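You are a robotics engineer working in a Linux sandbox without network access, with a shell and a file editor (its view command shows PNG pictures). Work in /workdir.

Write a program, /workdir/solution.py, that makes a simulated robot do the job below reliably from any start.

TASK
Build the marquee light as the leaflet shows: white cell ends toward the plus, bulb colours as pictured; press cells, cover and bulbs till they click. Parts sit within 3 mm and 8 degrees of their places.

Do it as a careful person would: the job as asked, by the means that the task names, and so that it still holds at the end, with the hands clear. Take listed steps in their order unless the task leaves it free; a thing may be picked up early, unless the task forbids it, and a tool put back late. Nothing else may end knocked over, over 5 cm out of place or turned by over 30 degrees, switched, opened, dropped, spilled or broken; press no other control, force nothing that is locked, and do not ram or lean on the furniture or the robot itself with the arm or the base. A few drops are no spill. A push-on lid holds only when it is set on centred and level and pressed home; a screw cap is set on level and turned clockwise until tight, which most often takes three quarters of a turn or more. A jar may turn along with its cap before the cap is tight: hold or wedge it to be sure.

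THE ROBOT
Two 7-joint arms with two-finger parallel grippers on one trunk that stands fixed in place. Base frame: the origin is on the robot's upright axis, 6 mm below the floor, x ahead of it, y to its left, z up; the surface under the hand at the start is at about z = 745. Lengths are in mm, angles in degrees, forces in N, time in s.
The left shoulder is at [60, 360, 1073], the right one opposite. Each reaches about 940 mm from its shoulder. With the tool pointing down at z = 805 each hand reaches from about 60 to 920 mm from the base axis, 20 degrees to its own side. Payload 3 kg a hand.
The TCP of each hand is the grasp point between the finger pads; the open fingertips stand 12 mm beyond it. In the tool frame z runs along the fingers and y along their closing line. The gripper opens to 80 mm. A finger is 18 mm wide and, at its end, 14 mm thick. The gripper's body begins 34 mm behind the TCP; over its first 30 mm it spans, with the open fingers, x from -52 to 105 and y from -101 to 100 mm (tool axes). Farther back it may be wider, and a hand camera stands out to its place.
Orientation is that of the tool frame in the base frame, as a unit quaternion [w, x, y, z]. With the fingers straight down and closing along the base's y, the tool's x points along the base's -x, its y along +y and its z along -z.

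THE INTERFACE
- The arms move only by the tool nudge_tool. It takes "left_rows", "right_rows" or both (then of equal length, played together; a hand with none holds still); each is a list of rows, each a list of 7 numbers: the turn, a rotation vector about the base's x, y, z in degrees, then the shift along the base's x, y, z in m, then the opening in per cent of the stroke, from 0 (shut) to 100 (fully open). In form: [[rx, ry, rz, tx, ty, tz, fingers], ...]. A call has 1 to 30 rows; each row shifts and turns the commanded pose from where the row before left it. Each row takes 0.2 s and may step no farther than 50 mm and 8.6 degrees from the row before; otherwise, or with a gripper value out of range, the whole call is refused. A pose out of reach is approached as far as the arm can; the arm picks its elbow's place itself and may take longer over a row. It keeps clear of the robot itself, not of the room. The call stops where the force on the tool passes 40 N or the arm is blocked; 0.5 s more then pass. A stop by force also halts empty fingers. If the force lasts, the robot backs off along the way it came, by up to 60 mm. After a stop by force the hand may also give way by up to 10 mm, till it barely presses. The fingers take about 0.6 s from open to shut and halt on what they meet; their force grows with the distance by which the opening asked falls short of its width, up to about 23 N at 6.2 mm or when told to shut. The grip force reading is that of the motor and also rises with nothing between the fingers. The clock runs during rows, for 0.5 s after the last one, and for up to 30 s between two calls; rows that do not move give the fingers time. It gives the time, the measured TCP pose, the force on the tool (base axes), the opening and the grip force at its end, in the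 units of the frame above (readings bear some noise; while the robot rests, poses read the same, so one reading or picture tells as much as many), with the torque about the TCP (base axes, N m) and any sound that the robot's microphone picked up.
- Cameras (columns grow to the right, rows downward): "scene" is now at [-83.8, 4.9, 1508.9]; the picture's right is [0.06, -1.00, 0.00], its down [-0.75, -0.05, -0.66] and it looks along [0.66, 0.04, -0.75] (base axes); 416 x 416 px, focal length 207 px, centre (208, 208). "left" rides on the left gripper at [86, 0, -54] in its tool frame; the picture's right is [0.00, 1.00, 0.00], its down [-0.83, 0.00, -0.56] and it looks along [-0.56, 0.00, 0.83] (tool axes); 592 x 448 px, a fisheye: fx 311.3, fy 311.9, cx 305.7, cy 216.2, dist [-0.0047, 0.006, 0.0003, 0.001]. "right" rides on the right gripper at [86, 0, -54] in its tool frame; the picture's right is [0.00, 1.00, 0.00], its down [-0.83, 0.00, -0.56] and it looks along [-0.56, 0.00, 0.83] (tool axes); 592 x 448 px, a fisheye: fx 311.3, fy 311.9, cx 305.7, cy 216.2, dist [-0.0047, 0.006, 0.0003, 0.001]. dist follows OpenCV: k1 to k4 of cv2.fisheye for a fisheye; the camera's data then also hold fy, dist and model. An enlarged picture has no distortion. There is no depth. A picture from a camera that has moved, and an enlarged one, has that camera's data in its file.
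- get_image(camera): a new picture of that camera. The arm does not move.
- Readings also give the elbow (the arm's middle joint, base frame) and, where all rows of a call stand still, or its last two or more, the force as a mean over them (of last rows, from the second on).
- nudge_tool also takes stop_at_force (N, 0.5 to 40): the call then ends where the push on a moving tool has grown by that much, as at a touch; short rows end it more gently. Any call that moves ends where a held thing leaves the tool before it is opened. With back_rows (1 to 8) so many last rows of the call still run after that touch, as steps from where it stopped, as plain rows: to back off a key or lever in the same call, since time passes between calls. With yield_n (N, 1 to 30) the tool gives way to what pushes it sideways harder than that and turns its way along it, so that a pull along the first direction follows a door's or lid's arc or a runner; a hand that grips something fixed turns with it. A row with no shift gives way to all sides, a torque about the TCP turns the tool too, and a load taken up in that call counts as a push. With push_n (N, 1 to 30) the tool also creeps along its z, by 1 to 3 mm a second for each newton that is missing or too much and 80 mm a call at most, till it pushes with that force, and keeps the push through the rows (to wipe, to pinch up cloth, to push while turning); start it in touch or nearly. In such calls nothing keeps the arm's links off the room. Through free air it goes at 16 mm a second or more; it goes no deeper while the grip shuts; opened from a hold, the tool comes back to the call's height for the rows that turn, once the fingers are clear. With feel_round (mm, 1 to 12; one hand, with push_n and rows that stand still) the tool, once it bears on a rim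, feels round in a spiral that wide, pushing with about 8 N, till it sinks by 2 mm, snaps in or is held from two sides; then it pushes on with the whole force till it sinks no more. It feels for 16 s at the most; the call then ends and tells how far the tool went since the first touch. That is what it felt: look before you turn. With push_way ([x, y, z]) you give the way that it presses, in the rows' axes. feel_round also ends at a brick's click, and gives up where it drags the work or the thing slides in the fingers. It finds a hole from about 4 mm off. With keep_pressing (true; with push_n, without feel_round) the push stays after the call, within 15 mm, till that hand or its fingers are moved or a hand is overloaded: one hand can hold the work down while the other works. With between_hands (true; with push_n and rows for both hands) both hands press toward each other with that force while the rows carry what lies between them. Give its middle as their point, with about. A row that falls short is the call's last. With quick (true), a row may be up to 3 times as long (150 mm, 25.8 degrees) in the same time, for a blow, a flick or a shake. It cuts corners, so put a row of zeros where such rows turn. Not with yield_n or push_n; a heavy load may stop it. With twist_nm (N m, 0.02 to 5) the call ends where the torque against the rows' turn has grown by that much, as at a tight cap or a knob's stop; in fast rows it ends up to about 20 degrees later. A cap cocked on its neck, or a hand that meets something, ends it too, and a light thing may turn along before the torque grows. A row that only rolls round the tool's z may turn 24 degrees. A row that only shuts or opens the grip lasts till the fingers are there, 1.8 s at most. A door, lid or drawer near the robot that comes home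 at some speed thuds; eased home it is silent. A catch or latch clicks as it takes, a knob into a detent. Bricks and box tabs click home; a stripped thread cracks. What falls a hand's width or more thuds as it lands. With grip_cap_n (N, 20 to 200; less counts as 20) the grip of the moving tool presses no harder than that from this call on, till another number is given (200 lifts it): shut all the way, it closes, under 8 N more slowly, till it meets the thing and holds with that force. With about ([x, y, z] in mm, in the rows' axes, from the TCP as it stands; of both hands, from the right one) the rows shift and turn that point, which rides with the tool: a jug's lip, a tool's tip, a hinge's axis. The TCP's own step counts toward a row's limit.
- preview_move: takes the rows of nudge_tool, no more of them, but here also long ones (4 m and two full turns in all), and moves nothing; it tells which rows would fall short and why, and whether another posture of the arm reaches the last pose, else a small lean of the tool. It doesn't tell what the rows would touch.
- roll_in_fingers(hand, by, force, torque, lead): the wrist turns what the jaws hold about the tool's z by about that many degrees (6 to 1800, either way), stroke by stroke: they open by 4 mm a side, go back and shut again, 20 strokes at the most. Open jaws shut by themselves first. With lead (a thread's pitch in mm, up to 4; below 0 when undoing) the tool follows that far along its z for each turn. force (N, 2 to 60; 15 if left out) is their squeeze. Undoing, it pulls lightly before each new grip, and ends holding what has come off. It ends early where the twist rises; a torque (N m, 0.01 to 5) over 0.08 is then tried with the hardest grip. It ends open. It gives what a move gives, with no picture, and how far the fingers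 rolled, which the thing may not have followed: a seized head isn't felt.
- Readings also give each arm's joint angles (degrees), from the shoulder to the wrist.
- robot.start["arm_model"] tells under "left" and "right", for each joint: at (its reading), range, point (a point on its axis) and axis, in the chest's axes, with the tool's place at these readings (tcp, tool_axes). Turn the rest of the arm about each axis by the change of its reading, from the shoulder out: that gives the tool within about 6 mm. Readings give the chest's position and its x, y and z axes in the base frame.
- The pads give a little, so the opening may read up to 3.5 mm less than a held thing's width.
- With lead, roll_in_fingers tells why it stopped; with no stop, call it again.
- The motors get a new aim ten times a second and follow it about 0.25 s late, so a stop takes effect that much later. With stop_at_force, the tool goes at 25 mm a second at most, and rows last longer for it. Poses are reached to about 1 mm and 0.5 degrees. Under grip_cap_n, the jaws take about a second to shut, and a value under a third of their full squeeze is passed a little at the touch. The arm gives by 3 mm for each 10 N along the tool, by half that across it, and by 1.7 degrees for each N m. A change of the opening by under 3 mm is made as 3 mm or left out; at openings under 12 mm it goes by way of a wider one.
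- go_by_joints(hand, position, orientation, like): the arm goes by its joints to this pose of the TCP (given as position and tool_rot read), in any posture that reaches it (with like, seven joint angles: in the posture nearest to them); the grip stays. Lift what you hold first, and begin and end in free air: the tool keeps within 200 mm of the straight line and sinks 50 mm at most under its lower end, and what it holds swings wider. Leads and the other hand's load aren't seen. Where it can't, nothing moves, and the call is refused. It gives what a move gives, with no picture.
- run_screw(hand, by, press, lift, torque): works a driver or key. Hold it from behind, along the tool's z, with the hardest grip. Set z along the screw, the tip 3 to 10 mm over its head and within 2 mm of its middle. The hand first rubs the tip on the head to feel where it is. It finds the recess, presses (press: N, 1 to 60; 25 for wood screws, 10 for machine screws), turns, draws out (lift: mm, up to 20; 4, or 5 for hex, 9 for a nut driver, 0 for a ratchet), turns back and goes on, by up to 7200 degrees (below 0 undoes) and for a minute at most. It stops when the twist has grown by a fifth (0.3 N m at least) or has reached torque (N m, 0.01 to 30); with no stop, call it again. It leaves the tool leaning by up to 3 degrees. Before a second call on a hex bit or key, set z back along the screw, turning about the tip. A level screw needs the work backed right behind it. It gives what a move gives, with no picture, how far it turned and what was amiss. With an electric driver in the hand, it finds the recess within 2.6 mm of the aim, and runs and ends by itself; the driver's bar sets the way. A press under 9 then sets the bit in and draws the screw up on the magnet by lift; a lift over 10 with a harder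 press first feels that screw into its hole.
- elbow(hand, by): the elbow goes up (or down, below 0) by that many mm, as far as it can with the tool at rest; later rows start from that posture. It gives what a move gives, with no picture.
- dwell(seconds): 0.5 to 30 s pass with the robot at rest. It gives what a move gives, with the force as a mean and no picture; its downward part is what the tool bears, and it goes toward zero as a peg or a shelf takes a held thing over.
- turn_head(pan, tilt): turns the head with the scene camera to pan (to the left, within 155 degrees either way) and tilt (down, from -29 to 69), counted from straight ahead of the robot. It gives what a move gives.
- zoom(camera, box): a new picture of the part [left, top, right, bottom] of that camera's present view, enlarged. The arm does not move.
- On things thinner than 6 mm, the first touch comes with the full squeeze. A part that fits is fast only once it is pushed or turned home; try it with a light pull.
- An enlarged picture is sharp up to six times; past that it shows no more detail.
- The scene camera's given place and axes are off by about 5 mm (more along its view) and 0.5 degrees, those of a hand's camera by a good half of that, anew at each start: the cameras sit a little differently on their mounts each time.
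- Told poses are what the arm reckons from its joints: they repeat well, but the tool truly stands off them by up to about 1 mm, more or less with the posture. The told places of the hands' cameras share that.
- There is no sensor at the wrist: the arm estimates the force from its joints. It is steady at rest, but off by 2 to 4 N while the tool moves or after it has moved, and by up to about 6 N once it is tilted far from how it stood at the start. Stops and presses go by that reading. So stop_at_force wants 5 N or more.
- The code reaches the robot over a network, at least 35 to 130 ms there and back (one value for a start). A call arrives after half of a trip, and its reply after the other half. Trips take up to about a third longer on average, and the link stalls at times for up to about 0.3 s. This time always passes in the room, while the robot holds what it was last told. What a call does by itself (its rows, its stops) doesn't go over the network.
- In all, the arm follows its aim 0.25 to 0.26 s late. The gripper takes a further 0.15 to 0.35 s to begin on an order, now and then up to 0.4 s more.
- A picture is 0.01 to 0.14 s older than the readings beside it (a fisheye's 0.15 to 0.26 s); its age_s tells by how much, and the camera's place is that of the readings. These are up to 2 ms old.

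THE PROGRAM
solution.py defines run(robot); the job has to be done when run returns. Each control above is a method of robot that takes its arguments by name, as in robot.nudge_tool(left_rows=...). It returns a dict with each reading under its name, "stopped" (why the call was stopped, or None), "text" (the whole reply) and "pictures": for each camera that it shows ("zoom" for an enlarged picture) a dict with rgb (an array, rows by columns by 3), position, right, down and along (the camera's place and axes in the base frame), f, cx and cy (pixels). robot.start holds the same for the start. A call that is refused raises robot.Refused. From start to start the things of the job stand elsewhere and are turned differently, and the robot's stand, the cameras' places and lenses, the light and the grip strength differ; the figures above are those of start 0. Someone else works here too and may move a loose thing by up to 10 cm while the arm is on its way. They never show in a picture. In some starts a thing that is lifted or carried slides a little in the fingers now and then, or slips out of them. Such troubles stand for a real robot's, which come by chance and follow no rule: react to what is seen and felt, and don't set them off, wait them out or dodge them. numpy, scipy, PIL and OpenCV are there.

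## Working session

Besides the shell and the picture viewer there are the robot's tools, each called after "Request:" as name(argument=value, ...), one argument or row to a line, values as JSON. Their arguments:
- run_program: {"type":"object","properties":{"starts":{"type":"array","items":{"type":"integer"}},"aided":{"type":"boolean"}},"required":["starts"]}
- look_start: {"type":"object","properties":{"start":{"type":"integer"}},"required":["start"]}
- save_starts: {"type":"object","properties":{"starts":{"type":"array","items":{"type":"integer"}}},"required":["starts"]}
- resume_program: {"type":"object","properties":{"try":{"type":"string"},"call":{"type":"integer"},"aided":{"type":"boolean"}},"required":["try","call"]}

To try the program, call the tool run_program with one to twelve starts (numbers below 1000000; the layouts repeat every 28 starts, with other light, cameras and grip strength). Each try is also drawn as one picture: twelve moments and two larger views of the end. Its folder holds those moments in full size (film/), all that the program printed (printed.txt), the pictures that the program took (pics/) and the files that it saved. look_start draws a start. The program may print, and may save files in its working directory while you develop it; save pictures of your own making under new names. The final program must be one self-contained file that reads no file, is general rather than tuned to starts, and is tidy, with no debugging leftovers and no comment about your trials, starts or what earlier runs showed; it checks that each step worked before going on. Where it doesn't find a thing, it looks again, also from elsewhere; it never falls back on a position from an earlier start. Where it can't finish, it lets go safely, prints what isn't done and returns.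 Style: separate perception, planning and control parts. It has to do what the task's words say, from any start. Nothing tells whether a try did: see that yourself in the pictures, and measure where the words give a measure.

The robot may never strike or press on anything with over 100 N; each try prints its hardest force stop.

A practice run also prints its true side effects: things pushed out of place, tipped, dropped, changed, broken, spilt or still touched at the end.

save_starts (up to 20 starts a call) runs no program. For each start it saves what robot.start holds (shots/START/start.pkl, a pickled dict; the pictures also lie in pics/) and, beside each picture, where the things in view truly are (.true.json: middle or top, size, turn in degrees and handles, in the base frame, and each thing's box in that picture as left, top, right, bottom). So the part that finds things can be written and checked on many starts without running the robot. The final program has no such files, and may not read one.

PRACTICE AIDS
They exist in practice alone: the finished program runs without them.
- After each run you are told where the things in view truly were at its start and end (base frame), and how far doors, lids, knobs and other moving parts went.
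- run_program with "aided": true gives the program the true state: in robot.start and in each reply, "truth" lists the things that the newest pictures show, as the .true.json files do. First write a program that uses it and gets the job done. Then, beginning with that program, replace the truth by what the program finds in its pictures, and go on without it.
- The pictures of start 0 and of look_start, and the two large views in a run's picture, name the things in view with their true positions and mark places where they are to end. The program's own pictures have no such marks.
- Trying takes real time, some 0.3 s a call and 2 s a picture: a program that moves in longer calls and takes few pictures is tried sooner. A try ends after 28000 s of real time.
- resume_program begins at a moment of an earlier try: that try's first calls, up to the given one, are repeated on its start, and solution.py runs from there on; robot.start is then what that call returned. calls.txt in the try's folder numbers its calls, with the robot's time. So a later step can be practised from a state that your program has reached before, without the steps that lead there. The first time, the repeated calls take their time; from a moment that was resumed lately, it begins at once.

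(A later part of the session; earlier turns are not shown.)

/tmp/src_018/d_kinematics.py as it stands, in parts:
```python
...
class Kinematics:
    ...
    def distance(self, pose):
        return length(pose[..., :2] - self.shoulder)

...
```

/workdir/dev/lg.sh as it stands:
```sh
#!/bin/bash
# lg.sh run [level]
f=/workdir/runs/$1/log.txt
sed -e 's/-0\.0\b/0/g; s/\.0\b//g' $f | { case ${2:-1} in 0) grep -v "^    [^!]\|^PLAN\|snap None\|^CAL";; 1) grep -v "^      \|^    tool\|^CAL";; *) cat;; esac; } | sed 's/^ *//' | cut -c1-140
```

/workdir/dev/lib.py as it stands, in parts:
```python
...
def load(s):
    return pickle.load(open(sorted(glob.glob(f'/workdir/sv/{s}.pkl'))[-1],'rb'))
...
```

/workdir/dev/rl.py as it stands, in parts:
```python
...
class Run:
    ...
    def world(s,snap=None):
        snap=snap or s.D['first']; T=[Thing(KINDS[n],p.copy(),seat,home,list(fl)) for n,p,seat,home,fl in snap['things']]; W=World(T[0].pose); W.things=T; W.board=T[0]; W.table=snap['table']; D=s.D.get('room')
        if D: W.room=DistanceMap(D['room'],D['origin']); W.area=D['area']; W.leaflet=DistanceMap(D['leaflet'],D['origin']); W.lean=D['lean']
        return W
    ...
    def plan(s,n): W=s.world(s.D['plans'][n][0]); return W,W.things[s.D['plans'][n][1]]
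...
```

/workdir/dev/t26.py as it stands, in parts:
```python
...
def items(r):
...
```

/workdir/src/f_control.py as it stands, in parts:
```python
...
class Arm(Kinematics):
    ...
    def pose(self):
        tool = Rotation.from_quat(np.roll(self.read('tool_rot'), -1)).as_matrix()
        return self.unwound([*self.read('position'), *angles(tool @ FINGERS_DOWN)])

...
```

```bash
cd /workdir && cat src/f_control.py src/g_job.py
```

```text
# ======================================================================================
# Control
# ======================================================================================

FREE_PACE, CARRY_PACE, NEAR_PACE, FINE_PACE = 45., 30., 8., 2.      # mm a row
SAG_LENGTH = 1750.      # pushed up, the hand also gives way outward, by its reach over this length
STIR = np.array([pose_of(*spot, 0) for spot in (*arc((0, 0), 1.3, count=7), (0, 0))])
PAD_BOX = [136, 108, 476, 448]


class Setback(Exception):
    """Something didn't go as planned; the job has to look again."""


class Arm(Kinematics):
    """Moves one arm and takes the pictures of its hand's camera."""

    def __init__(self, robot, side):
        super().__init__(robot.start, side)
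        self.robot, self.reply = robot, robot.start
        self.lens = robot.start['pictures'][side]
        self.mount, self.gains = np.zeros(6), np.ones(3)
        self.opening = FULL_OPENING
        self.aim = self.pose
        self.clicked = False

    def read(self, name):
        return np.array(self.reply[f'{self.side}_{name}'], float)

    @property
    def pose(self):
        tool = Rotation.from_quat(np.roll(self.read('tool_rot'), -1)).as_matrix()
        return self.unwound([*self.read('position'), *angles(tool @ FINGERS_DOWN)])

    @property
    def holding(self):
        return self.opening == 0 and self.read('grip_width') > 5

    @property
    def lag(self):
        """How far above its aim something holds the hand."""
        return self.pose[2] - self.aim[2]

    def picture(self, box):
        picture = self.robot.zoom(camera=self.side, box=[int(edge) for edge in box])['pictures']['zoom']
        return View(picture, self.pose[:3], tool_axes(self.pose), self.read('grip_width'), self.mount, self.gains)

    def picture_of(self, target, radius, widest=224):
        ray = unit(((target[:3] - self.pose[:3]) @ tool_axes(self.pose) - CAMERA_PLACE - self.mount[:3]) @ CAMERA_AXES)
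        size = np.array(self.lens['rgb'].shape[1::-1])
        half = min(self.lens['f'] * np.arctan(radius / length(target[:3] - self.eye)), widest)
        middle = [self.lens['cx'], self.lens['cy']] + self.lens['f'] * np.arccos(ray[2]) * unit(ray[:2])
        middle = np.clip(middle, half, size - half)
        return self.picture([*(middle - half), *(middle + half)])

    @property
    def eye(self):
        return self.pose[:3] + tool_axes(self.pose) @ CAMERA_PLACE

    def _note(self, reply):
        self.reply = reply
        for sound in re.findall('snap|click|pop', str(reply.get('heard'))):
            self.clicked = sound != 'pop'
        if reply['stopped']:
            self.aim = self.pose
            raise Setback(reply['stopped'])

    def move(self, *poses, pace=None, **options):
        """Goes through the poses in straight lines."""
        pace = pace or (CARRY_PACE if self.holding else FREE_PACE)
        way = [self.aim]
        for pose in poses:
            change = self.unwound(pose) - way[-1]
            count = int(np.ceil(max(length(change[:3]) / pace, length(change[3:]) / 8, 1)))
            way += list(way[-1] + np.outer(np.arange(1, count + 1) / count, change))
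        way = np.array(way)
        turns = Rotation.from_matrix(axes(way[1:]) @ np.swapaxes(axes(way[:-1]), 1, 2)).as_rotvec(degrees=True)
        rows = at_height(np.hstack([turns, np.diff(way[:, :3], axis=0) / 1000]), 100 * self.opening / FULL_OPENING)
        for first in range(0, len(rows), 30):
            self._note(self.robot.nudge_tool(**{f'{self.side}_rows': rows[first:first + 30].tolist()}, **options))
        self.aim = way[-1]

    def go(self, *poses, pace=None):
        """Moves through free air and comes to rest."""
        self.move(*poses, poses[-1], pace=pace)
        if length((self.pose - self.aim)[:3]) > 5:
            self.aim = self.pose
            raise Setback('the arm fell short')

    def settle(self, pose):
        """Goes to a pose and works off the error that the joints' friction leaves."""
        self.go(pose, pace=NEAR_PACE)
        for _ in range(3):
            error = difference(self.pose, self.aim)
            if length(error[:2]) < .4 and abs(error[2]) < .7 and np.abs(error[3:]).max() < .3:
                break
            self.aim = self.aim + .7 * error
            self.move(pose)

    def set_fingers(self, opening):
        self.opening = min(opening, FULL_OPENING)
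        try:
            self.move(self.aim, self.aim)
        except Setback:         # a stop by force also halts the fingers
            self.move(self.aim, self.aim)

    def turn_to(self, pose):
        """Turns the upright hand by its last joint, which also puts the elbow back on top."""
        pose = self.unwound(pose)
        like = self.upright(pose[None])[0]
        orientation = np.roll(Rotation.from_matrix(tool_axes(pose)).as_quat(), 1)
        try:
            self._note(self.robot.go_by_joints(hand=self.side, position=pose[:3].tolist(),
                                               orientation=orientation.tolist(), like=like.tolist()))
            self.aim = self.pose
        except self.robot.Refused:
            self.go(pose)

    def travel(self, world, pose, room=130.):
        """Goes to a pose by way of upright ones that keep clear of everything on the table."""
        pose = self.unwound(pose)
        way = route(world, self, self.aim, pose, room)
        if self.aim[2] < world.table + HOVER_HEIGHT - 5:
            way = [hover_over(world, self.aim), *way]
        self.go(*way)
        turned = pose_of(*way[-1][:3], pose[YAW])
        if abs(turned[YAW] - self.aim[YAW]) > 15 or np.abs(self.read('joint angles')[[2, 4]]).max() > 6:
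            self.turn_to(turned)
        self.go(pose)

    def lower_to(self, pose):
        """Goes straight down, the last part slowly; a touch just short of the pose is the table."""
        self.go(pose + (self.aim[2] - pose[2]) * UP, pose + 30 * UP, pace=2 * NEAR_PACE)
        try:
            self.move(*(pose + height * UP for height in (5, 3.5, 2.4, 1.6, .8, 0)), pace=4, stop_at_force=10)
        except Setback:
            if self.pose[2] > pose[2] + 3:
                raise
            self.move(pose + (self.pose[2] - pose[2] + .8) * UP)

    def press(self, pose, limit):
        """Presses down toward a pose, a little harder each time, till it clicks or the force is at its limit."""
        give = pose_of(*(pose[:2] - self.shoulder) / SAG_LENGTH, 1)
        with suppress(Setback):
            for depth in np.arange(2, 18, 1.5):
                if self.clicked or self.read('force')[2] > limit or self.pose[2] < pose[2] - 6:
                    break
                self.move(pose + (self.pose[2] - pose[2]) * UP - depth * give, pace=FINE_PACE)
            self.move(pose + (self.pose[2] - pose[2]) * UP - np.clip(self.lag, 0, 1.5) * give)

    def feel_in(self, pose, rim, catch):
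        """Lowers a held part toward a pose, stirring if it sticks in the lead-in.

        Gives the pose to press it home at; if it bears on the rim, lifts it off again and gives None.
        """
        self.settle(pose + (rim + 3) * UP)
        self.clicked = False
        for height in np.linspace(rim - 1.5, max(catch - .5, 1), 4):
            self.move(pose + height * UP, pace=FINE_PACE)
            if self.lag > 2.5 and self.pose[2] - pose[2] < rim - .7:
                self.move(*self.aim + STIR, pace=FINE_PACE)
                pose = np.hstack([self.pose[:2], pose[2:]])
            if self.lag > 2.5:
                break
        if self.pose[2] - pose[2] < (rim + catch) / 2 + .2:
            return pose
        self.move(pose + (rim + 3) * UP, pace=NEAR_PACE)
        return None


# ======================================================================================
# The job
# ======================================================================================

TRIES_PER_PART, MOST_SURVEYS = 9, 5
CLOSE_UP = 150      # half the width, in pixels, of what is enlarged from near by
PROBES = np.array([*product((0, 1, -1, 2, -2), [0]), *product((.5, -.5, 1.5, -1.5), (.87, -.87))])


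class Unfinished(Exception):
    """The job can't be taken any further."""


class Job:
    def __init__(self, robot):
        self.robot = robot
        self.arms = [Arm(robot, side) for side in ('left', 'right')]
        self.facing = robot.start['head pan, tilt'][0]
        self.world = None
        self.busy = None            # the arm that is over the table; the other one waits aside
        self.transfer = None        # what it is carrying
        self.handled = None
        self.surveys = 0
        self.board_place = np.zeros(2)      # where the board was last judged to be in reach

    def waiting_pose(self, arm):
        azimuth = self.facing - 40 * arm.sense
        return pose_of(*arm.shoulder + 420 * direction(azimuth), USUAL_TABLE + 255, azimuth)

    def use(self, arm):
        if self.busy not in (None, arm):
            self.busy.travel(self.world, self.waiting_pose(self.busy))
        self.busy = arm
        return arm

    def arm_for(self, target):
        return self.use(min(self.arms, key=lambda arm: max(arm.distance(target), 680) - 40 * (arm is self.busy)))

    # Looking

    def get_bearings(self):
        """Finds the board, calibrates both hands' cameras on it and takes stock of the table."""
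        for _ in range(3):
            with suppress(Setback):
                for arm in self.arms:
                    arm.go(self.waiting_pose(arm))
                self.world = World(pose_of(*self.spot_board()[:2], USUAL_TABLE))
                for arm in sorted(self.arms, key=lambda arm: -arm.distance(self.world.board.pose)):
                    self.calibrate(self.use(arm))
                self.survey()
                self.inspect_board()
                return
        raise Unfinished('the board could not be measured')

    def spot_board(self):
        for turn in (0, 35, -35):
            if turn:
                self.robot.turn_head(pan=self.facing + turn, tilt=50)
            place = board_in_scene(self.robot.get_image(camera='scene')['pictures']['scene'])
            if place is not None:
                return place
        raise Unfinished('the board is nowhere to be seen')

    def calibrate(self, arm):
        target, views = self.world.board.pose + BOARD_TOP * UP, []
        for height, turn, far in ((330, -60 * arm.sense, 540), (330, 70 * arm.sense, 540), (340, 0, 600)):
            arm.go(vantage(arm, target, height, turn, far))
            views.append(arm.picture_of(target, 185))
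        board = find_board(views[-1:], target)
        if board is None:
            raise Setback('the board is no longer where it was')
        arm.mount, board = calibrate([arm.picture(PAD_BOX), *views], board)
        arm.gains = colour_gains(views, board)
        self.world = World(board)

    def survey(self):
        """Looks over the whole table from high up, each time from somewhat other places."""
        if self.surveys == MOST_SURVEYS:
            raise Unfinished('a part is nowhere to be seen')
        frame = pose_of(*self.world.board.pose[:3], self.facing)
        spots = np.array([(ahead, side * aside, 0.) for side in (1, -1)
                          for ahead, aside in ((-130, 150), (130, 150), (130, 450), (-130, 450))])
        spots[:, :2] += 50 * direction(90 * self.surveys) * (self.surveys > 0)
        self.surveys += 1
        views = []
        for arm in sorted(self.arms, key=lambda arm: arm is not self.busy):
            for target in to_world(frame, spots):
                if arm is min(self.arms, key=lambda other: other.distance(target)):
                    pose = vantage(self.use(arm), target, 470)
                    if arm.aim[2] < self.world.table + 200:
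                        arm.travel(self.world, level(arm.within(pose, 340, 500)) - 120 * UP)
                    arm.go(pose)
                    views.append(arm.picture_of(target, 230))
        board = find_board(views, self.world.board.pose + BOARD_TOP * UP)
        if board is not None and length(difference(board, self.world.board.pose)) > 6:
            self.world.move_board(board)
        top = self.world.take_in(views, frame[:2] - (420, 750), frame[:2] + (450, 750), self.world.things)
        self.world.map_room(top)

    def look_at(self, target, radius=125., turn=0., sought=()):
        """Takes a close look and brings what is known of that part of the table up to date."""
        arm = self.arm_for(target)
        arm.opening = 0 if arm.holding else FULL_OPENING
        arm.travel(self.world, close_vantage(self.world, arm, target[:3], turn))
        view = arm.picture_of(target, radius)
        self.world.take_in([view], target[:2] - radius - 40, target[:2] + radius + 40, sought)
        return view

    def inspect_board(self):
        """Finds the board again, and checks that what was fitted sits in its place."""
        for radius, turn in ((175, 0), (280, 30)):
            view = self.look_at(self.world.board.pose, radius, turn)
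            if not self.world.follow_board(view):
                board = find_board([view], self.world.board.pose + BOARD_TOP * UP)
                if board is None:
                    continue
                self.world.move_board(board)
                if not self.world.follow_board(view):
                    continue
            self.world.check_seats(view)
            return
        self.survey()

    # Handling

    def close_in(self, thing, transfer):
        """Hovers over the thing and corrects the grasp by a picture from there; False if it needs a new plan."""
        arm, grasp = self.use(transfer.arm), transfer.grasp
        arm.opening = transfer.opening
        arm.travel(self.world, hover_over(self.world, grasp.tool))
        view = arm.picture_of(thing.pose, thing.kind.size + 15, CLOSE_UP)
        pose, support = self.world.refine(thing.kind, grasp.part, view)
        other, other_support = self.world.identify(thing.kind, thing.pose, view)
        if other_support > support + .1:
            pose, support = other, other_support
        if support < LEAST_SUPPORT:
            thing.failed.append(grasp.tool)
            raise Setback(f'the {thing.kind.name} is not where it was')
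        thing.pose, shift = pose, difference(pose, grasp.part)
        transfer.grasp = replace(grasp, tool=grasp.tool_for(grasp.part + level(shift)), part=pose)
        return length(shift[:3]) < 5 and abs(shift[YAW]) < 12

    def grip(self, thing, transfer):
        arm, grasp = transfer.arm, transfer.grasp
        thing.failed.append(grasp.tool)
        arm.lower_to(grasp.tool)
        arm.set_fingers(0)
        if not arm.holding or grasp.firm and abs(arm.read('grip_width') + 1 - grasp.width) > 2.5:
            arm.set_fingers(transfer.opening)
            raise Setback(f'the fingers missed the {thing.kind.name}')
        self.transfer = transfer

    def take(self, thing, seats):
        """Lifts the thing, or else a neighbour that is in the fingers' way."""
        for _ in range(3):
            self.handled, transfer = plan_next_move(self.world, self.arms, thing, seats)
            if transfer is None:
                break
            if self.close_in(self.handled, transfer):
                self.grip(self.handled, transfer)
                transfer.arm.go(hover_over(self.world, transfer.grasp.tool), pace=2 * NEAR_PACE)
                return
        thing.failed.append(thing.pose)
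        raise Setback(f'there is no way to take the {thing.kind.name}')

    def carry_over(self, thing, goal):
        """Carries the held thing to near a goal, where the hand stays upright."""
        arm, grasp = self.transfer.arm, self.transfer.grasp
        reach = length(to_world(grasp.part, at_height(thing.kind.outline, 0)) - grasp.tool[:3]).max()
        room, tool = max(130, reach + 25), grasp.tool_for(goal)
        arm.travel(self.world, upright_near(self.world, arm, tool, room), room)
        if not arm.holding:
            raise Setback(f'the {thing.kind.name} slipped out')
        return hover_over(self.world, tool)

    def measure_held(self, thing):
        """The grasp as it is now, from a picture of the thing in the fingers."""
        arm, grasp = self.transfer.arm, self.transfer.grasp
        guess = self.held_pose()
        pose, support = measure_in_hand(thing.kind, guess, arm.picture_of(guess, thing.kind.size + 10, CLOSE_UP))
        if support < LEAST_SUPPORT:
            raise Setback(f'the {thing.kind.name} has shifted in the fingers')
        return replace(grasp, tool=arm.pose, part=pose)

    def held_pose(self):
        return carried(self.transfer.grasp.part, self.transfer.grasp.tool, self.transfer.arm.pose)

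    def picture_of_seat(self, thing):
        view = self.transfer.arm.picture_of(self.world.on_board(self.transfer.seat), 200, CLOSE_UP + 30)
        view.hide_thing(thing.kind, self.held_pose())
        return view

    def let_go(self, thing, gap):
        arm = self.transfer.arm
        thing.pose, self.transfer = self.held_pose(), None
        arm.set_fingers(arm.read('grip_width') + 1 + gap)
        arm.go(hover_over(self.world, arm.aim), pace=2 * NEAR_PACE)

    def lay_down(self, thing, goal):
        self.transfer.arm.go(self.carry_over(thing, goal))
        with suppress(Setback):
            self.transfer.arm.lower_to(self.transfer.grasp.tool_for(goal) + UP)
        self.let_go(thing, PICK_GAP)

    def bring_board_near(self):
        """Slides the board nearer if it has turned up where some of its open seats are hard to reach."""
        start = self.world.board.pose
        if length(start[:2] - self.board_place) < 15:
            return
        handle, transfer = plan_board_shift(self.world, self.arms)
        if transfer is None:
            self.board_place = start[:2]
            return
        goal = carried(start, handle.pose, transfer.goal)
        if not self.close_in(handle, transfer):
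            raise Setback('the board is no longer where it was')
        self.grip(handle, transfer)
        with suppress(Setback):
            transfer.arm.go(transfer.grasp.tool_for(transfer.goal), pace=FINE_PACE)
        self.let_go(handle, PICK_GAP)
        self.board_place = goal[:2]
        self.world.move_board(goal)
        self.inspect_board()

    def line_up(self, thing):
        """Hovers over the seat; gives the tool pose at which the held part sits in it, from pictures of both."""
        arm, seat = self.transfer.arm, self.transfer.seat
        hover = self.carry_over(thing, self.world.on_board(seat))
        from_afar = self.picture_of_seat(thing)
        arm.go(hover)
        if not self.world.follow_board(from_afar, self.picture_of_seat(thing)):
            self.inspect_board()
            raise Setback('the board is no longer where it was')
        tool = self.measure_held(thing).tool_for(self.world.on_board(seat))
        if not can_reach(self.world, arm, tool + UP, arm.read('grip_width') + 5, thing):
            raise Setback(f'the {thing.kind.name} sits too far askew in the fingers')
        return tool

    def insert(self, thing):
        """Lowers the held part into its seat, trying places round about if it bears on the rim."""
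        kind, tool = thing.kind, self.line_up(thing)
        for place in to_world(level(tool), at_height(PROBES * (1.9 if kind in BULBS else 1.1), 0)):
            home = self.transfer.arm.feel_in(np.hstack([place, tool[3:]]), kind.depth, kind.catch)
            if home is not None:
                return home
        raise Setback(f'the {kind.name} does not go in')

    def press_home(self, thing):
        """Presses on a part that is in its seat but hasn't clicked, with the shut fingertips."""
        top = thing.pose[:3] + thing.kind.blocks[0, 4] * UP[:3]
        plan = plan_press(self.world, self.arms, thing, top)
        if plan is None:
            return False
        arm, tool = plan
        self.use(arm).opening = 0
        arm.travel(self.world, hover_over(self.world, tool))
        arm.clicked = False
        arm.settle(tool + 12 * UP)
        with suppress(Setback):
            arm.move(tool + UP, pace=1, stop_at_force=10)
        arm.press(arm.aim, 31)
        arm.go(hover_over(self.world, tool), pace=2 * NEAR_PACE)
        return arm.clicked

    def fit(self, thing):
        arm, seat = self.transfer.arm, self.transfer.seat
        arm.press(self.insert(thing), 21 if thing.kind.catch else 5)
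        with suppress(Setback):
            self.let_go(thing, RELEASE_GAP)
        thing.seat, thing.home = seat, arm.clicked or not thing.kind.catch
        self.inspect_board()
        for _ in range(2):
            if thing.seat is not None and not thing.home:
                thing.home = self.press_home(thing)
                self.inspect_board()

    def recover(self, thing):
        """After a setback: puts down what the hand still holds, and sees where things are now."""
        arm, transfer = self.busy, self.transfer
        if transfer and arm.holding:
            self.lay_down(thing, plan_set_down(self.world, self.arms, thing, transfer))
        elif transfer:
            self.transfer = None
            self.world.forget(thing)
            self.look_at(pose_of(*arm.pose[:2], self.world.table), 220)
            if self.world.missing(thing.kind):
                self.survey()
        self.inspect_board()

    # The leaflet's steps

    def advance(self, kind, seats):
        """Brings one part of a kind a step nearer to its seat."""
        if not self.world.loose(kind):
            self.survey()
            return
        thing = min(self.world.loose(kind), key=lambda t: (len(t.failed), length((t.pose - self.world.board.pose)[:2])))
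        turn = (0, 35, -35)[(len(thing.failed) + self.surveys) % 3]
        self.look_at(thing.pose, max(125, kind.size + 50), turn, [thing])
        if thing not in self.world.things:
            return
        self.take(thing, seats)
        if self.transfer.seat is None:
            self.lay_down(self.handled, self.transfer.goal)
            self.handled.failed.clear()
        else:
            self.fit(self.handled)

    def fill(self, kind, seats):
        """Does one step of the leaflet."""
        upset, self.surveys = False, 0
        for _ in range(TRIES_PER_PART * (len(seats) + 1)):
            try:
                if upset:
                    self.recover(self.handled)
                    upset = False
                if not self.world.open_seats(seats):
                    return
                self.bring_board_near()
                self.advance(kind, self.world.open_seats(seats))
            except Setback as setback:
                print(f'Trying again: {setback}')
                upset = True
        raise Unfinished(f'the {kind.name} could not be fitted')

    def withdraw(self):
        """Lets go of what is still held, as low as the hand can go, and takes the hands clear."""
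        with suppress(Setback):
            if self.transfer and self.busy.holding:
                self.lay_down(self.handled, plan_set_down(self.world, self.arms, self.handled, self.transfer))
        with suppress(Setback):
            self.use(None)

    def report(self):
        for kind, seats in STEPS:
            fitted = self.world.seated(kind) if self.world else []
            if len(fitted) < len(seats):
                print(f'Not done: {len(seats) - len(fitted)} x {kind.name} not fitted')
            if not all(thing.home for thing in fitted):
                print(f'Not sure: a {kind.name} is in its place, but no click was heard')


def run(robot):
    job = Job(robot)
    try:
        job.get_bearings()
        for kind, seats in STEPS:
            job.fill(kind, seats)
        print('All parts are in their places.')
    except (Unfinished, Setback, robot.Refused) as reason:
        print(f'Stopping: {reason}')
    job.withdraw()
    job.report()
```

```bash
cd /workdir && cat dev/rl.py | head -80; cat dev/t44.py; cat dev/t43.py; cat dev/why.py; ls shots | tr '\n' ' '; python -c "
import json
d=json.load(open('shots/200/pics/000_scene.true.json'))
print(d.keys())
for t in d['things']: print({k:t[k] for k in t if k!='box'})
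" | cut -c1-220 | head -40
```

```text
from lib import *
KINDS={k.name:k for k in PARTS+[BOARD,RACK,CRADLE]}
class Run:
    def __init__(s,name):
        s.dir=sorted(glob.glob(f'/workdir/runs/*start{name}') if '_' not in str(name) else glob.glob(f'/workdir/runs/{name}'))[-1]; s.D=pickle.load(open(s.dir+'/data.pkl','rb')); s.G={}; s.arms=[Kinematics(s.D['start'],h) for h in('left','right')]
    def view(s,n):
        d=s.D['views'][n]; v=View({**d['pic'],'rgb':cv2.imdecode(d['pic']['rgb'],1)},d['tcp'],d['tool'],d['width'],d['mount'],d.get('gains',s.G.get(tuple(d['mount']),np.ones(3)))); v.n=n; return v
    def by(s,name): return [i for i,d in enumerate(s.D['views']) if d['by'][-1]==name]
    def world(s,snap=None):
        snap=snap or s.D['first']; T=[Thing(KINDS[n],p.copy(),seat,home,list(fl)) for n,p,seat,home,fl in snap['things']]; W=World(T[0].pose); W.things=T; W.board=T[0]; W.table=snap['table']; D=s.D.get('room')
        if D: W.room=DistanceMap(D['room'],D['origin']); W.area=D['area']; W.leaflet=DistanceMap(D['leaflet'],D['origin']); W.lean=D['lean']
        return W
    def at(s,n): return s.world(s.D['views'][n]['world'])
    def plan(s,n): W=s.world(s.D['plans'][n][0]); return W,W.things[s.D['plans'][n][1]]
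    def show(s,n,after=True,size=480,over=True):
        W=s.at(min(n+after,len(s.D['views'])-1)); return cv2.resize(draw(s.view(n),[(t.kind,t.pose) for t in W.things]*over),(size,size),interpolation=cv2.INTER_AREA)
def out(ims,cols=4,labels=None): cv2.imwrite('/workdir/v/a.png',mont(ims,cols,labels))
from rl import *
R=Run('025_start60'); W,th=R.plan(13); arm=R.arms[0]; print(arm.limits.T, arm.pivots.round(), sep='\n')
for z in (748,762):
 for yaw,pitch in ((180,0),(180,22),(180,36),(180,45),(180,50),(180,54),(180,60),(0,-12),(0,-24),(0,-29),(160,50),(140,50)):
    rs=np.arange(780,960,2.); T=np.array([pose_of(*arm.shoulder+[r,0],z,yaw,pitch) for r in rs]); U=arm.unwound(T); W0=World(W.board.pose); W0.table=z-17
    st,hv=upright_near(W0,arm,U),hover_over(W0,U); M,J=arm.follow([st,hv,U]); ok=np.flatnonzero(M>2); i=ok.max() if len(ok) else 0
    print(z,yaw,pitch,rs[i],J[i].round(),J[max(i-5,0),3].round())
from rl import *
R=Run('025_start71'); last=None
for i,d in enumerate(R.D['views']):
    if d['world']:
        p=[t[1] for t in d['world']['things'] if t[0]=='rack']; s=str(np.round(p[0][:4])) if p else None
        if p and (last is None or length(p[0][:2]-last[:2])>3 or abs(wrap(2*(p[0][3]-last[3])))>6): print(i,d['by'],s); last=p[0]
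out([R.show(i,size=520) for i in (124,127)],2)
from rl import *
def why(W,arms,th,n=6):
    G=grasps_of(th); T=np.array([g.tool for g in G]); P=hand_at(T,np.array([g.width+TIGHT_GAP for g in G])); C=clearance(W,P,th); arm=min(arms,key=lambda a:a.distance(th.pose))
    U=arm.unwound(T); st,hv=upright_near(W,arm,U),hover_over(W,U); M,J=arm.follow([st,hv,U]); Wr=clearance(W,arm.wrist_points(J),th).min(1); Mid=clearance(W,hand_at((st+hv)/2,40.),th).min(1)
    print(th.kind.name,th.pose,W.table,'r',arm.distance(th.pose))
    for i in np.argsort(-np.minimum(C.min(1),Wr)+100*(M<2))[:n]: print('  ',np.round(G[i].style,0),'clear %.1f margin %.1f wrist %.0f mid %.0f'%(C[i].min(),M[i],Wr[i],Mid[i]),hand_points()[0][C[i].argmin()],P[i,C[i].argmin()].round())
    for t in W.things:
        if length(t.pose[:2]-th.pose[:2])<t.kind.size+110 and t is not th: print('   near',t.kind.name,t.pose.round())
if __name__=='__main__':
    R=Run(sys.argv[1]); W,th=R.plan(int(sys.argv[2])); why(W,R.arms,th)
0 1 10 11 12 13 14 15 16 17 18 19 2 20 200 201 202 203 204 205 206 207 208 209 21 210 211 212 213 214 215 216 217 218 219 22 23 24 25 26 27 3 4 5 6 7 8 9 dict_keys(['time_s', 'things'])
{'name': 'marquee board', 'centre': [568.0, 494.0, 756.0], 'size': [252.0, 228.0, 30.0], 'yaw': -60.0, 'tilt': 0, 'foot_top_z': [741.0, 771.0]}
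{'name': 'gold numeral one', 'centre': [584.0, 868.0, 747.0], 'size': [58.0, 166.0, 12.0], 'yaw': -145.0, 'tilt': 0, 'foot_top_z': [741.0, 753.0]}
{'name': 'gold numeral five', 'centre': [347.0, 676.0, 747.0], 'size': [112.0, 165.0, 12.0], 'yaw': -99.0, 'tilt': 0, 'foot_top_z': [741.0, 753.0]}
{'name': 'pink globe bulb', 'centre': [785.0, 420.0, 750.0], 'size': [22.0, 22.0, 35.0], 'yaw': 146.0, 'tilt': 74, 'foot_top_z': [733.0, 767.0]}
{'name': 'yellow globe bulb', 'centre': [398.0, 454.0, 750.0], 'size': [22.0, 22.0, 35.0], 'yaw': 79.0, 'tilt': 74, 'foot_top_z': [734.0, 766.0]}
{'name': 'teal globe bulb', 'centre': [499.0, 211.0, 750.0], 'size': [22.0, 22.0, 35.0], 'yaw': -132.0, 'tilt': 74, 'foot_top_z': [733.0, 767.0]}
{'name': 'pink globe bulb', 'centre': [960.0, 382.0, 750.0], 'size': [22.0, 22.0, 35.0], 'yaw': -168.0, 'tilt': 74, 'foot_top_z': [734.0, 766.0]}
{'name': 'yellow globe bulb', 'centre': [747.0, 511.0, 750.0], 'size': [22.0, 22.0, 35.0], 'yaw': 95.0, 'tilt': 74, 'foot_top_z': [734.0, 766.0]}
{'name': 'teal globe bulb', 'centre': [678.0, 610.0, 750.0], 'size': [22.0, 22.0, 35.0], 'yaw': -159.0, 'tilt': 74, 'foot_top_z': [734.0, 766.0]}
{'name': 'pink globe bulb', 'centre': [658.0, 175.0, 750.0], 'size': [22.0, 22.0, 35.0], 'yaw': 29.0, 'tilt': 74, 'foot_top_z': [734.0, 766.0]}
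{'name': 'yellow globe bulb', 'centre': [860.0, 331.0, 750.0], 'size': [22.0, 22.0, 35.0], 'yaw': 33.0, 'tilt': 74, 'foot_top_z': [734.0, 766.0]}
{'name': 'teal globe bulb', 'centre': [850.0, 94.0, 750.0], 'size': [22.0, 22.0, 35.0], 'yaw': -85.0, 'tilt': 74, 'foot_top_z': [734.0, 766.0]}
{'name': 'pink globe bulb', 'centre': [919.0, 222.0, 750.0], 'size': [22.0, 22.0, 35.0], 'yaw': 44.0, 'tilt': 74, 'foot_top_z': [734.0, 766.0]}
{'name': 'yellow globe bulb', 'centre': [448.0, 384.0, 750.0], 'size': [22.0, 22.0, 35.0], 'yaw': 83.0, 'tilt': 74, 'foot_top_z': [734.0, 766.0]}
{'name': 'teal globe bulb', 'centre': [656.0, 105.0, 750.0], 'size': [22.0, 22.0, 35.0], 'yaw': -169.0, 'tilt': 74, 'foot_top_z': [734.0, 766.0]}
{'name': 'light cell', 'centre': [465.0, 265.0, 748.0], 'size': [50.0, 14.0, 14.0], 'yaw': 122.0, 'tilt': 0, 'foot_top_z': [741.0, 755.0]}
```

```bash
cd /workdir && cat > dev/t45.py <<'E'
import json,glob,numpy as np,os
rows=[]
for s in sorted(map(int,os.listdir('/workdir/shots'))):
    T={}
    for f in glob.glob(f'/workdir/shots/{s}/pics/*.true.json'):
        for t in json.load(open(f))['things']: T[(t['name'],tuple(t['centre']))]=t
    R=[]
    for (n,c),t in T.items():
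        if any(k in n for k in('bulb','cell','numeral','cover')) and 'rack' not in n and 'cradle' not in n:
            R.append((min(np.hypot(c[0]-60,c[1]-y) for y in(360,-360)),n))
    b=[t for t in T.values() if 'board' in t['name']][0]
    R.sort(reverse=True); rows.append((s%28,s,len(R),b['centre'],b['yaw'],[(round(r),n.split()[-1]) for r,n in R[:2]]))
for r in sorted(rows): print(*r)
E
python dev/t45.py; cd dev; python t44.py | head -30
```

```text
0 0 15 [729.0, 98.0, 760.0] -6.0 [(806, 'bulb'), (758, 'bulb')]
1 1 15 [729.0, 44.0, 762.0] 75.0 [(863, 'bulb'), (815, 'bulb')]
2 2 15 [649.0, 193.0, 764.0] 87.0 [(892, 'bulb'), (806, 'cell')]
3 3 15 [597.0, 289.0, 755.0] -86.0 [(838, 'bulb'), (763, 'bulb')]
4 4 15 [568.0, 494.0, 756.0] -60.0 [(900, 'bulb'), (870, 'bulb')]
4 200 15 [568.0, 494.0, 756.0] -60.0 [(900, 'bulb'), (870, 'bulb')]
5 5 15 [559.0, 341.0, 756.0] -152.0 [(804, 'bulb'), (803, 'bulb')]
5 201 15 [559.0, 341.0, 753.0] -152.0 [(804, 'bulb'), (803, 'bulb')]
6 6 15 [591.0, 363.0, 746.0] -77.0 [(825, 'bulb'), (784, 'bulb')]
6 202 15 [591.0, 363.0, 763.0] -77.0 [(825, 'bulb'), (784, 'bulb')]
7 7 15 [778.0, 139.0, 753.0] 175.0 [(842, 'bulb'), (821, 'five')]
7 203 15 [778.0, 139.0, 751.0] 175.0 [(869, 'bulb'), (842, 'bulb')]
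8 8 15 [666.0, 202.0, 751.0] 11.0 [(841, 'bulb'), (835, 'bulb')]
8 204 15 [666.0, 202.0, 763.0] 11.0 [(841, 'bulb'), (835, 'bulb')]
9 9 15 [668.0, 156.0, 750.0] -91.0 [(874, 'bulb'), (846, 'bulb')]
9 205 15 [667.0, 156.0, 750.0] -91.0 [(874, 'bulb'), (810, 'bulb')]
10 10 15 [660.0, -3.0, 760.0] -104.0 [(838, 'bulb'), (824, 'bulb')]
10 206 15 [660.0, -3.0, 746.0] -104.0 [(838, 'bulb'), (825, 'bulb')]
11 11 15 [649.0, 127.0, 761.0] -92.0 [(860, 'bulb'), (836, 'bulb')]
11 207 15 [649.0, 127.0, 762.0] -92.0 [(860, 'bulb'), (837, 'bulb')]
12 12 15 [649.0, 108.0, 761.0] -91.0 [(878, 'bulb'), (811, 'bulb')]
12 208 15 [649.0, 108.0, 749.0] -91.0 [(878, 'bulb'), (811, 'bulb')]
13 13 15 [654.0, 250.0, 764.0] -81.0 [(861, 'cell'), (787, 'bulb')]
13 209 15 [654.0, 250.0, 748.0] -81.0 [(880, 'bulb'), (861, 'cell')]
14 14 15 [430.0, 271.0, 762.0] 83.0 [(739, 'bulb'), (710, 'bulb')]
14 210 15 [430.0, 271.0, 760.0] 83.0 [(739, 'bulb'), (710, 'bulb')]
15 15 15 [576.0, 135.0, 762.0] -94.0 [(878, 'bulb'), (865, 'bulb')]
15 211 15 [576.0, 135.0, 764.0] -94.0 [(878, 'bulb'), (865, 'bulb')]
16 16 15 [626.0, 121.0, 764.0] -93.0 [(821, 'bulb'), (814, 'bulb')]
16 212 15 [626.0, 121.0, 748.0] -93.0 [(821, 'bulb'), (814, 'bulb')]
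17 17 15 [663.0, 25.0, 756.0] -102.0 [(832, 'bulb'), (832, 'bulb')]
17 213 15 [663.0, 25.0, 757.0] -102.0 [(832, 'bulb'), (832, 'bulb')]
18 18 15 [738.0, 182.0, 763.0] -96.0 [(852, 'bulb'), (836, 'bulb')]
18 214 15 [738.0, 182.0, 762.0] -96.0 [(852, 'bulb'), (836, 'bulb')]
19 19 15 [655.0, 229.0, 753.0] 173.0 [(773, 'bulb'), (708, 'bulb')]
19 215 15 [655.0, 229.0, 765.0] 173.0 [(773, 'bulb'), (708, 'bulb')]
20 20 15 [588.0, 62.0, 750.0] -2.0 [(864, 'bulb'), (815, 'bulb')]
20 216 15 [588.0, 62.0, 758.0] -2.0 [(864, 'bulb'), (815, 'bulb')]
21 21 15 [631.0, -25.0, 762.0] -100.0 [(770, 'bulb'), (711, 'bulb')]
21 217 15 [631.0, -25.0, 750.0] -100.0 [(770, 'bulb'), (711, 'bulb')]
22 22 15 [677.0, -62.0, 749.0] 73.0 [(876, 'one'), (776, 'cell')]
22 218 15 [677.0, -62.0, 762.0] 73.0 [(876, 'one'), (776, 'cell')]
23 23 15 [660.0, 0.0, 747.0] -105.0 [(800, 'bulb'), (800, 'bulb')]
23 219 15 [660.0, 0.0, 750.0] -105.0 [(800, 'bulb'), (800, 'bulb')]
24 24 15 [664.0, 139.0, 764.0] -86.0 [(842, 'bulb'), (835, 'bulb')]
25 25 15 [554.0, -86.0, 746.0] -3.0 [(825, 'five'), (779, 'bulb')]
26 26 15 [632.0, 273.0, 748.0] -87.0 [(881, 'bulb'), (835, 'bulb')]
27 27 15 [552.0, 334.0, 765.0] 104.0 [(829, 'bulb'), (727, 'bulb')]
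[[-164.  -99. -164.    6. -164.  -33. -209.]
 [ 164.   99.  164.  174.  164.  179.  119.]]
[[  60.  360. 1073.]
 [  60.  360. 1073.]
 [-111.  263. 1320.]
 [ -54.  293. 1372.]
 [ 282.  477. 1284.]
 [ 282.  477. 1284.]
 [ 359.  519. 1177.]]
748 180 0 792.0 [   0.   77.   -0.   41.    0.   62. -180.] 51.0
748 180 22 858.0 [   0.   85.   -0.   33.    0.   40. -180.] 47.0
748 180 36 880.0 [   0.   89.   -0.   33.    0.   22. -180.] 47.0
748 180 45 886.0 [   0.   92.   -0.   32.    0.   11. -180.] 46.0
748 180 50 884.0 [   0.   92.   -0.   36.    0.    3. -180.] 47.0
748 180 54 882.0 [   0.   93.   -0.   36.    0.   -3. -180.] 47.0
748 180 60 876.0 [  -0.   95.   -0.   36.   -0.  -11. -180.] 47.0
748 0 -12 834.0 [ 0. 84. -0. 32.  0. 52. -0.] 46.0
748 0 -24 862.0 [ 0. 85. -0. 34.  0. 37. -0.] 47.0
748 0 -29 872.0 [ 0. 88. -0. 31.  0. 32. -0.] 46.0
748 160 50 780.0 [ -30.   74.   38.   88.    2.  -15. -232.] 88.0
748 140 50 780.0 [ -36.   75.   46.   84.   22.    6. -271.] 84.0
762 180 0 794.0 [   0.   76.   -0.   41.    0.   63. -180.] 51.0
762 180 22 862.0 [   0.   85.   -0.   31.    0.   42. -180.] 46.0
762 180 36 884.0 [   0.   87.   -0.   34.    0.   23. -180.] 47.0
762 180 45 890.0 [   0.   90.   -0.   34.    0.   11. -180.] 47.0
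762 180 50 890.0 [   0.   91.   -0.   34.    0.    5. -180.] 47.0
762 180 54 888.0 [   0.   92.   -0.   35.    0.   -1. -180.] 47.0
762 180 60 882.0 [  -0.   94.   -0.   36.   -0.  -10. -180.] 47.0
762 0 -12 838.0 [ 0. 85. -0. 28.  0. 55. -0.] 45.0
762 0 -24 866.0 [ 0. 85. -0. 32.  0. 39. -0.] 46.0
```

```bash
cd /workdir && python - <<'E'
import pickle,numpy as np
for s in (0,1,2,3,4,200,201,202,203,204,205):
    d=pickle.load(open(f'shots/{s}/start.pkl','rb')); print(s,d['chest position'],np.round(d['chest axes'][0],3))
E
ls runs | grep -E 'start(4|32|60|2|30|58)$'; cat dev/pl.sh dev/sb.sh; cd dev; for r in $(ls ../runs | grep -E 'start(4|32|60)$' | tail -4); do python - <<E
from rl import *
try:
  R=Run('$r')
  for i in range(len(R.D['plans'])):
    W,th=R.plan(i); r=min(a.distance(th.pose) for a in R.arms)
    if r>880: print('$r',i,th.kind.name,th.pose.round(),round(r),W.table.round(1))
except Exception as e: print('$r',e)
E
done
```

```text
0 [0.1, -0.1, 1072.8] [ 1. -0.  0.]
1 [0.0, -0.1, 1073.1] [1. 0. 0.]
2 [0.1, 0.1, 1073.1] [ 1. -0.  0.]
3 [-0.0, 0.1, 1073.0] [ 1. -0.  0.]
4 [0.1, -0.1, 1072.9] [ 1. -0.  0.]
200 [-0.1, -0.0, 1073.0] [ 1. -0.  0.]
201 [-0.1, -0.1, 1073.0] [1. 0. 0.]
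202 [0.0, 0.0, 1073.1] [1. 0. 0.]
203 [0.1, 0.1, 1073.0] [1. 0. 0.]
204 [-0.1, -0.1, 1072.9] [1. 0. 0.]
205 [0.0, 0.1, 1072.8] [1. 0. 0.]
006_start4
007_start2
007_start4
015_start30
015_start32
018_start30
018_start32
019_start30
020_start30
021_start30
022_start30
022_start32
023_start30
025_start58
025_start60
#!/bin/bash
# pl.sh run planno [level]
/workdir/dev/lg.sh $1 ${3:-2} | awk -v n=$2 '/^PLAN/{on=($2==n)} on' | sed 's/^insert err/i/; s/^press err/p/'
#!/bin/bash
# sb.sh prefix : setbacks with the line before
for d in /workdir/runs/$1*; do echo "== $(basename $d) plans $(grep -c ^PLAN $d/log.txt) table $(grep -c 'table$' $d/log.txt) home $(grep -c 'PRESS_HOME True' $d/log.txt)/$(grep -c PRESS_HOME $d/log.txt) lineups $(grep -c '^    tool' $d/log.txt) missed $(grep -c 'probe.*False' $d/log.txt) daring $(grep -c DARING $d/log.txt)"
sed -e 's/-0\.0\b/0/g; s/\.0\b//g' $d/log.txt | awk '/^PLAN/{p=$2} /^    (hover|held)/{l=$0} /^    board/{if($(NF-1)<=0.4)l=$0} /^Trying/{sub(/Trying again: (the )?/,""); sub(/^ +/,"",l); print "P" p, $0, (/where it was|shifted|askew/?l:""); next} /^    !/&&!/snap None/{print "P" p $0; next} /check.*False/{print "P" p $0; next} /^[A-Za-z]/&&!/^(PLAN|CAL|Not done)/&&!/^SURVEY.*\{\}/{print}' | cut -c1-150; done
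for r in /workdir/runs/$1*; do echo -n "${r##*start}: "; awk '/^PLAN/{printf " P%s:%s%s", $2, substr($4,1,2), ($4=="numeral"?substr($5,1,1):"")} /probe.*False/{printf "x"} /probe.*True/{printf "+"} /^    tool/{printf "|"}' $r/log.txt | tr ' ' '\n' | grep 'x' | tr '\n' ' '; done; echo
015_start32 'plans'
025_start60 8 pink bulb [968. 383. 757. 190.  16.  -0.] 908 745.5
025_start60 9 pink bulb [968. 383. 757. 190.  16.  -0.] 908 745.5
025_start60 10 pink bulb [968. 383. 757. 190.  16.  -0.] 908 745.5
025_start60 13 pink bulb [968. 384. 756. 191.  16.   0.] 908 745.4
025_start60 14 pink bulb [968. 384. 756. 191.  16.   0.] 908 745.4
025_start60 15 pink bulb [968. 384. 756. 191.  16.   0.] 908 745.4
025_start60 16 pink bulb [966. 383. 756. 190.  16.  -0.] 906 745.3
025_start60 17 pink bulb [966. 383. 756. 190.  16.  -0.] 906 745.3
025_start60 18 pink bulb [966. 383. 756. 190.  16.  -0.] 906 745.3
025_start60 19 pink bulb [968. 383. 756. 190.  16.  -0.] 908 745.3
025_start60 20 pink bulb [968. 383. 756. 190.  16.  -0.] 908 745.3
025_start60 21 pink bulb [968. 383. 756. 190.  16.  -0.] 908 745.3
```

```bash
cd /workdir/dev; python - <<'E'
from rl import *
for r in ('022_start32','018_start32','025_start58','023_start30'):
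  try:
    R=Run(r); W=R.world()
    print(r,W.table.round(1),sorted([(round(min(a.distance(t.pose) for a in R.arms)),t.kind.name,tuple(t.pose[[0,1,3]].round())) for t in W.things],reverse=True)[:3])
  except Exception as e: print(r,e)
E
tail -3 ../runs/022_start32/log.txt | cut -c1-200; grep -n "PLAN.*pink" ../runs/022_start32/log.txt | cut -c1-200;  grep -n "PLAN.*pink" ../runs/025_start60/log.txt | cut -c1-200 | head -5
```

```text
022_start32 734.1 [(801, 'numeral one', (np.float64(860.0), np.float64(400.0), np.float64(170.0))), (753, 'pink bulb', (np.float64(799.0), np.float64(-216.0), np.float64(147.0))), (749, 'yellow bulb', (np.float64(731.0), np.float64(26.0), np.float64(49.0)))]
018_start32 733.6 [(800, 'numeral one', (np.float64(859.0), np.float64(399.0), np.float64(170.0))), (753, 'pink bulb', (np.float64(799.0), np.float64(-215.0), np.float64(148.0))), (749, 'yellow bulb', (np.float64(730.0), np.float64(25.0), np.float64(50.0)))]
025_start58 730.8 [(888, 'yellow bulb', (np.float64(909.0), np.float64(-101.0), np.float64(32.0))), (808, 'cell', (np.float64(829.0), np.float64(-112.0), np.float64(310.0))), (800, 'yellow bulb', (np.float64(785.0), np.float64(20.0), np.float64(48.0)))]
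023_start30 743.3 [(886, 'yellow bulb', (np.float64(907.0), np.float64(-103.0), np.float64(31.0))), (806, 'cell', (np.float64(827.0), np.float64(-113.0), np.float64(310.0))), (797, 'yellow bulb', (np.float64(782.0), np.float64(21.0), np.float64(47.0)))]
    board v143 [-0.4 0.5 -0.2 -0.1] 0.89 z734.1
All parts are in their places.
END sim 1577 real 1528 cpu 66
97:PLAN 8 503.4 pink bulb [694.5 -67.5 745.7 65.5 16.0 0.0] left c=8.0 r=765 [0.0 0.0 0.0 150.0 22.0 2.5 0.0] -> [483.6 315.2 751.2 30.0 22.0 -0.0] table
99:PLAN 9 555.0 pink bulb [483.8 315.6 745.7 236.2 16.0 0.0] left c=0.0 r=428 [0.0 0.0 0.0 180.0 50.0 2.5 1.0] -> [701.3 190.6 780.5 152.9 -24.0 0.0] [-72.0 86.0]
119:PLAN 10 615.1 pink bulb [427.5 -142.1 745.6 344.2 16.0 -0.0] left c=7.0 r=622 [0.0 0.0 0.0 180.0 -12.0 2.5 0.0] -> [484.0 315.5 750.8 40.0 -12.0 -0.0] table
121:PLAN 11 657.5 pink bulb [484.6 314.6 745.6 218.1 16.0 0.0] left c=0.0 r=429 [0.0 0.0 0.0 180.0 50.0 2.5 1.0] -> [575.4 224.2 780.4 152.9 -24.0 0.0] [-72.0 -44.0]
140:PLAN 12 721.8 pink bulb [800.2 -216.2 745.5 146.9 16.0 0.0] right c=9.9 r=754 [0.0 0.0 0.0 315.0 -24.0 2.5 0.0] -> [409.0 90.3 751.2 -5.0 -24.0 -0.0] table
142:PLAN 13 760.9 pink bulb [411.7 88.6 745.5 34.3 16.0 0.0] left c=0.0 r=443 [0.0 0.0 0.0 180.0 50.0 2.5 1.0] -> [679.2 109.6 780.5 -177.1 -24.0 0.0] [14.0 86.0]
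174:PLAN 14 864.6 pink bulb [645.0 -297.0 745.4 -2.5 16.0 -0.0] right c=2.8 r=588 [0.0 0.0 0.0 0.0 -24.0 2.5 1.0] -> [565.3 65.5 777.6 164.9 50.0 0.0] [85.0 -2.6]
87:PLAN 5 340.9 pink bulb [787.4 413.5 756.5 110.4 16.0 -0.0] left c=7.7 r=729 [0.0 0.0 0.0 330.0 -12.0 2.5 0.0] -> [428.9 615.9 761.6 -150.0 -12.0 -0.0] table
89:PLAN 6 385.8 pink bulb [429.1 615.8 756.5 233.9 16.0 -0.0] left c=0.0 r=452 [0.0 0.0 0.0 180.0 50.0 2.5 1.0] -> [603.8 604.2 791.2 -65.7 -24.0 0.0] [-72.0 86.0]
119:PLAN 7 467.7 pink bulb [652.3 172.2 756.5 30.2 16.0 0.0] left c=0.0 r=619 [0.0 0.0 0.0 180.0 50.0 2.5 1.0] -> [497.7 535.5 791.4 -167.7 -24.0 -0.0] [-72.0 -44.0]
137:PLAN 8 524.9 pink bulb [967.6 382.8 756.5 190.1 16.0 -0.0] None
138:PLAN 9 524.9 pink bulb [967.6 382.8 756.5 190.1 16.0 -0.0] None
```

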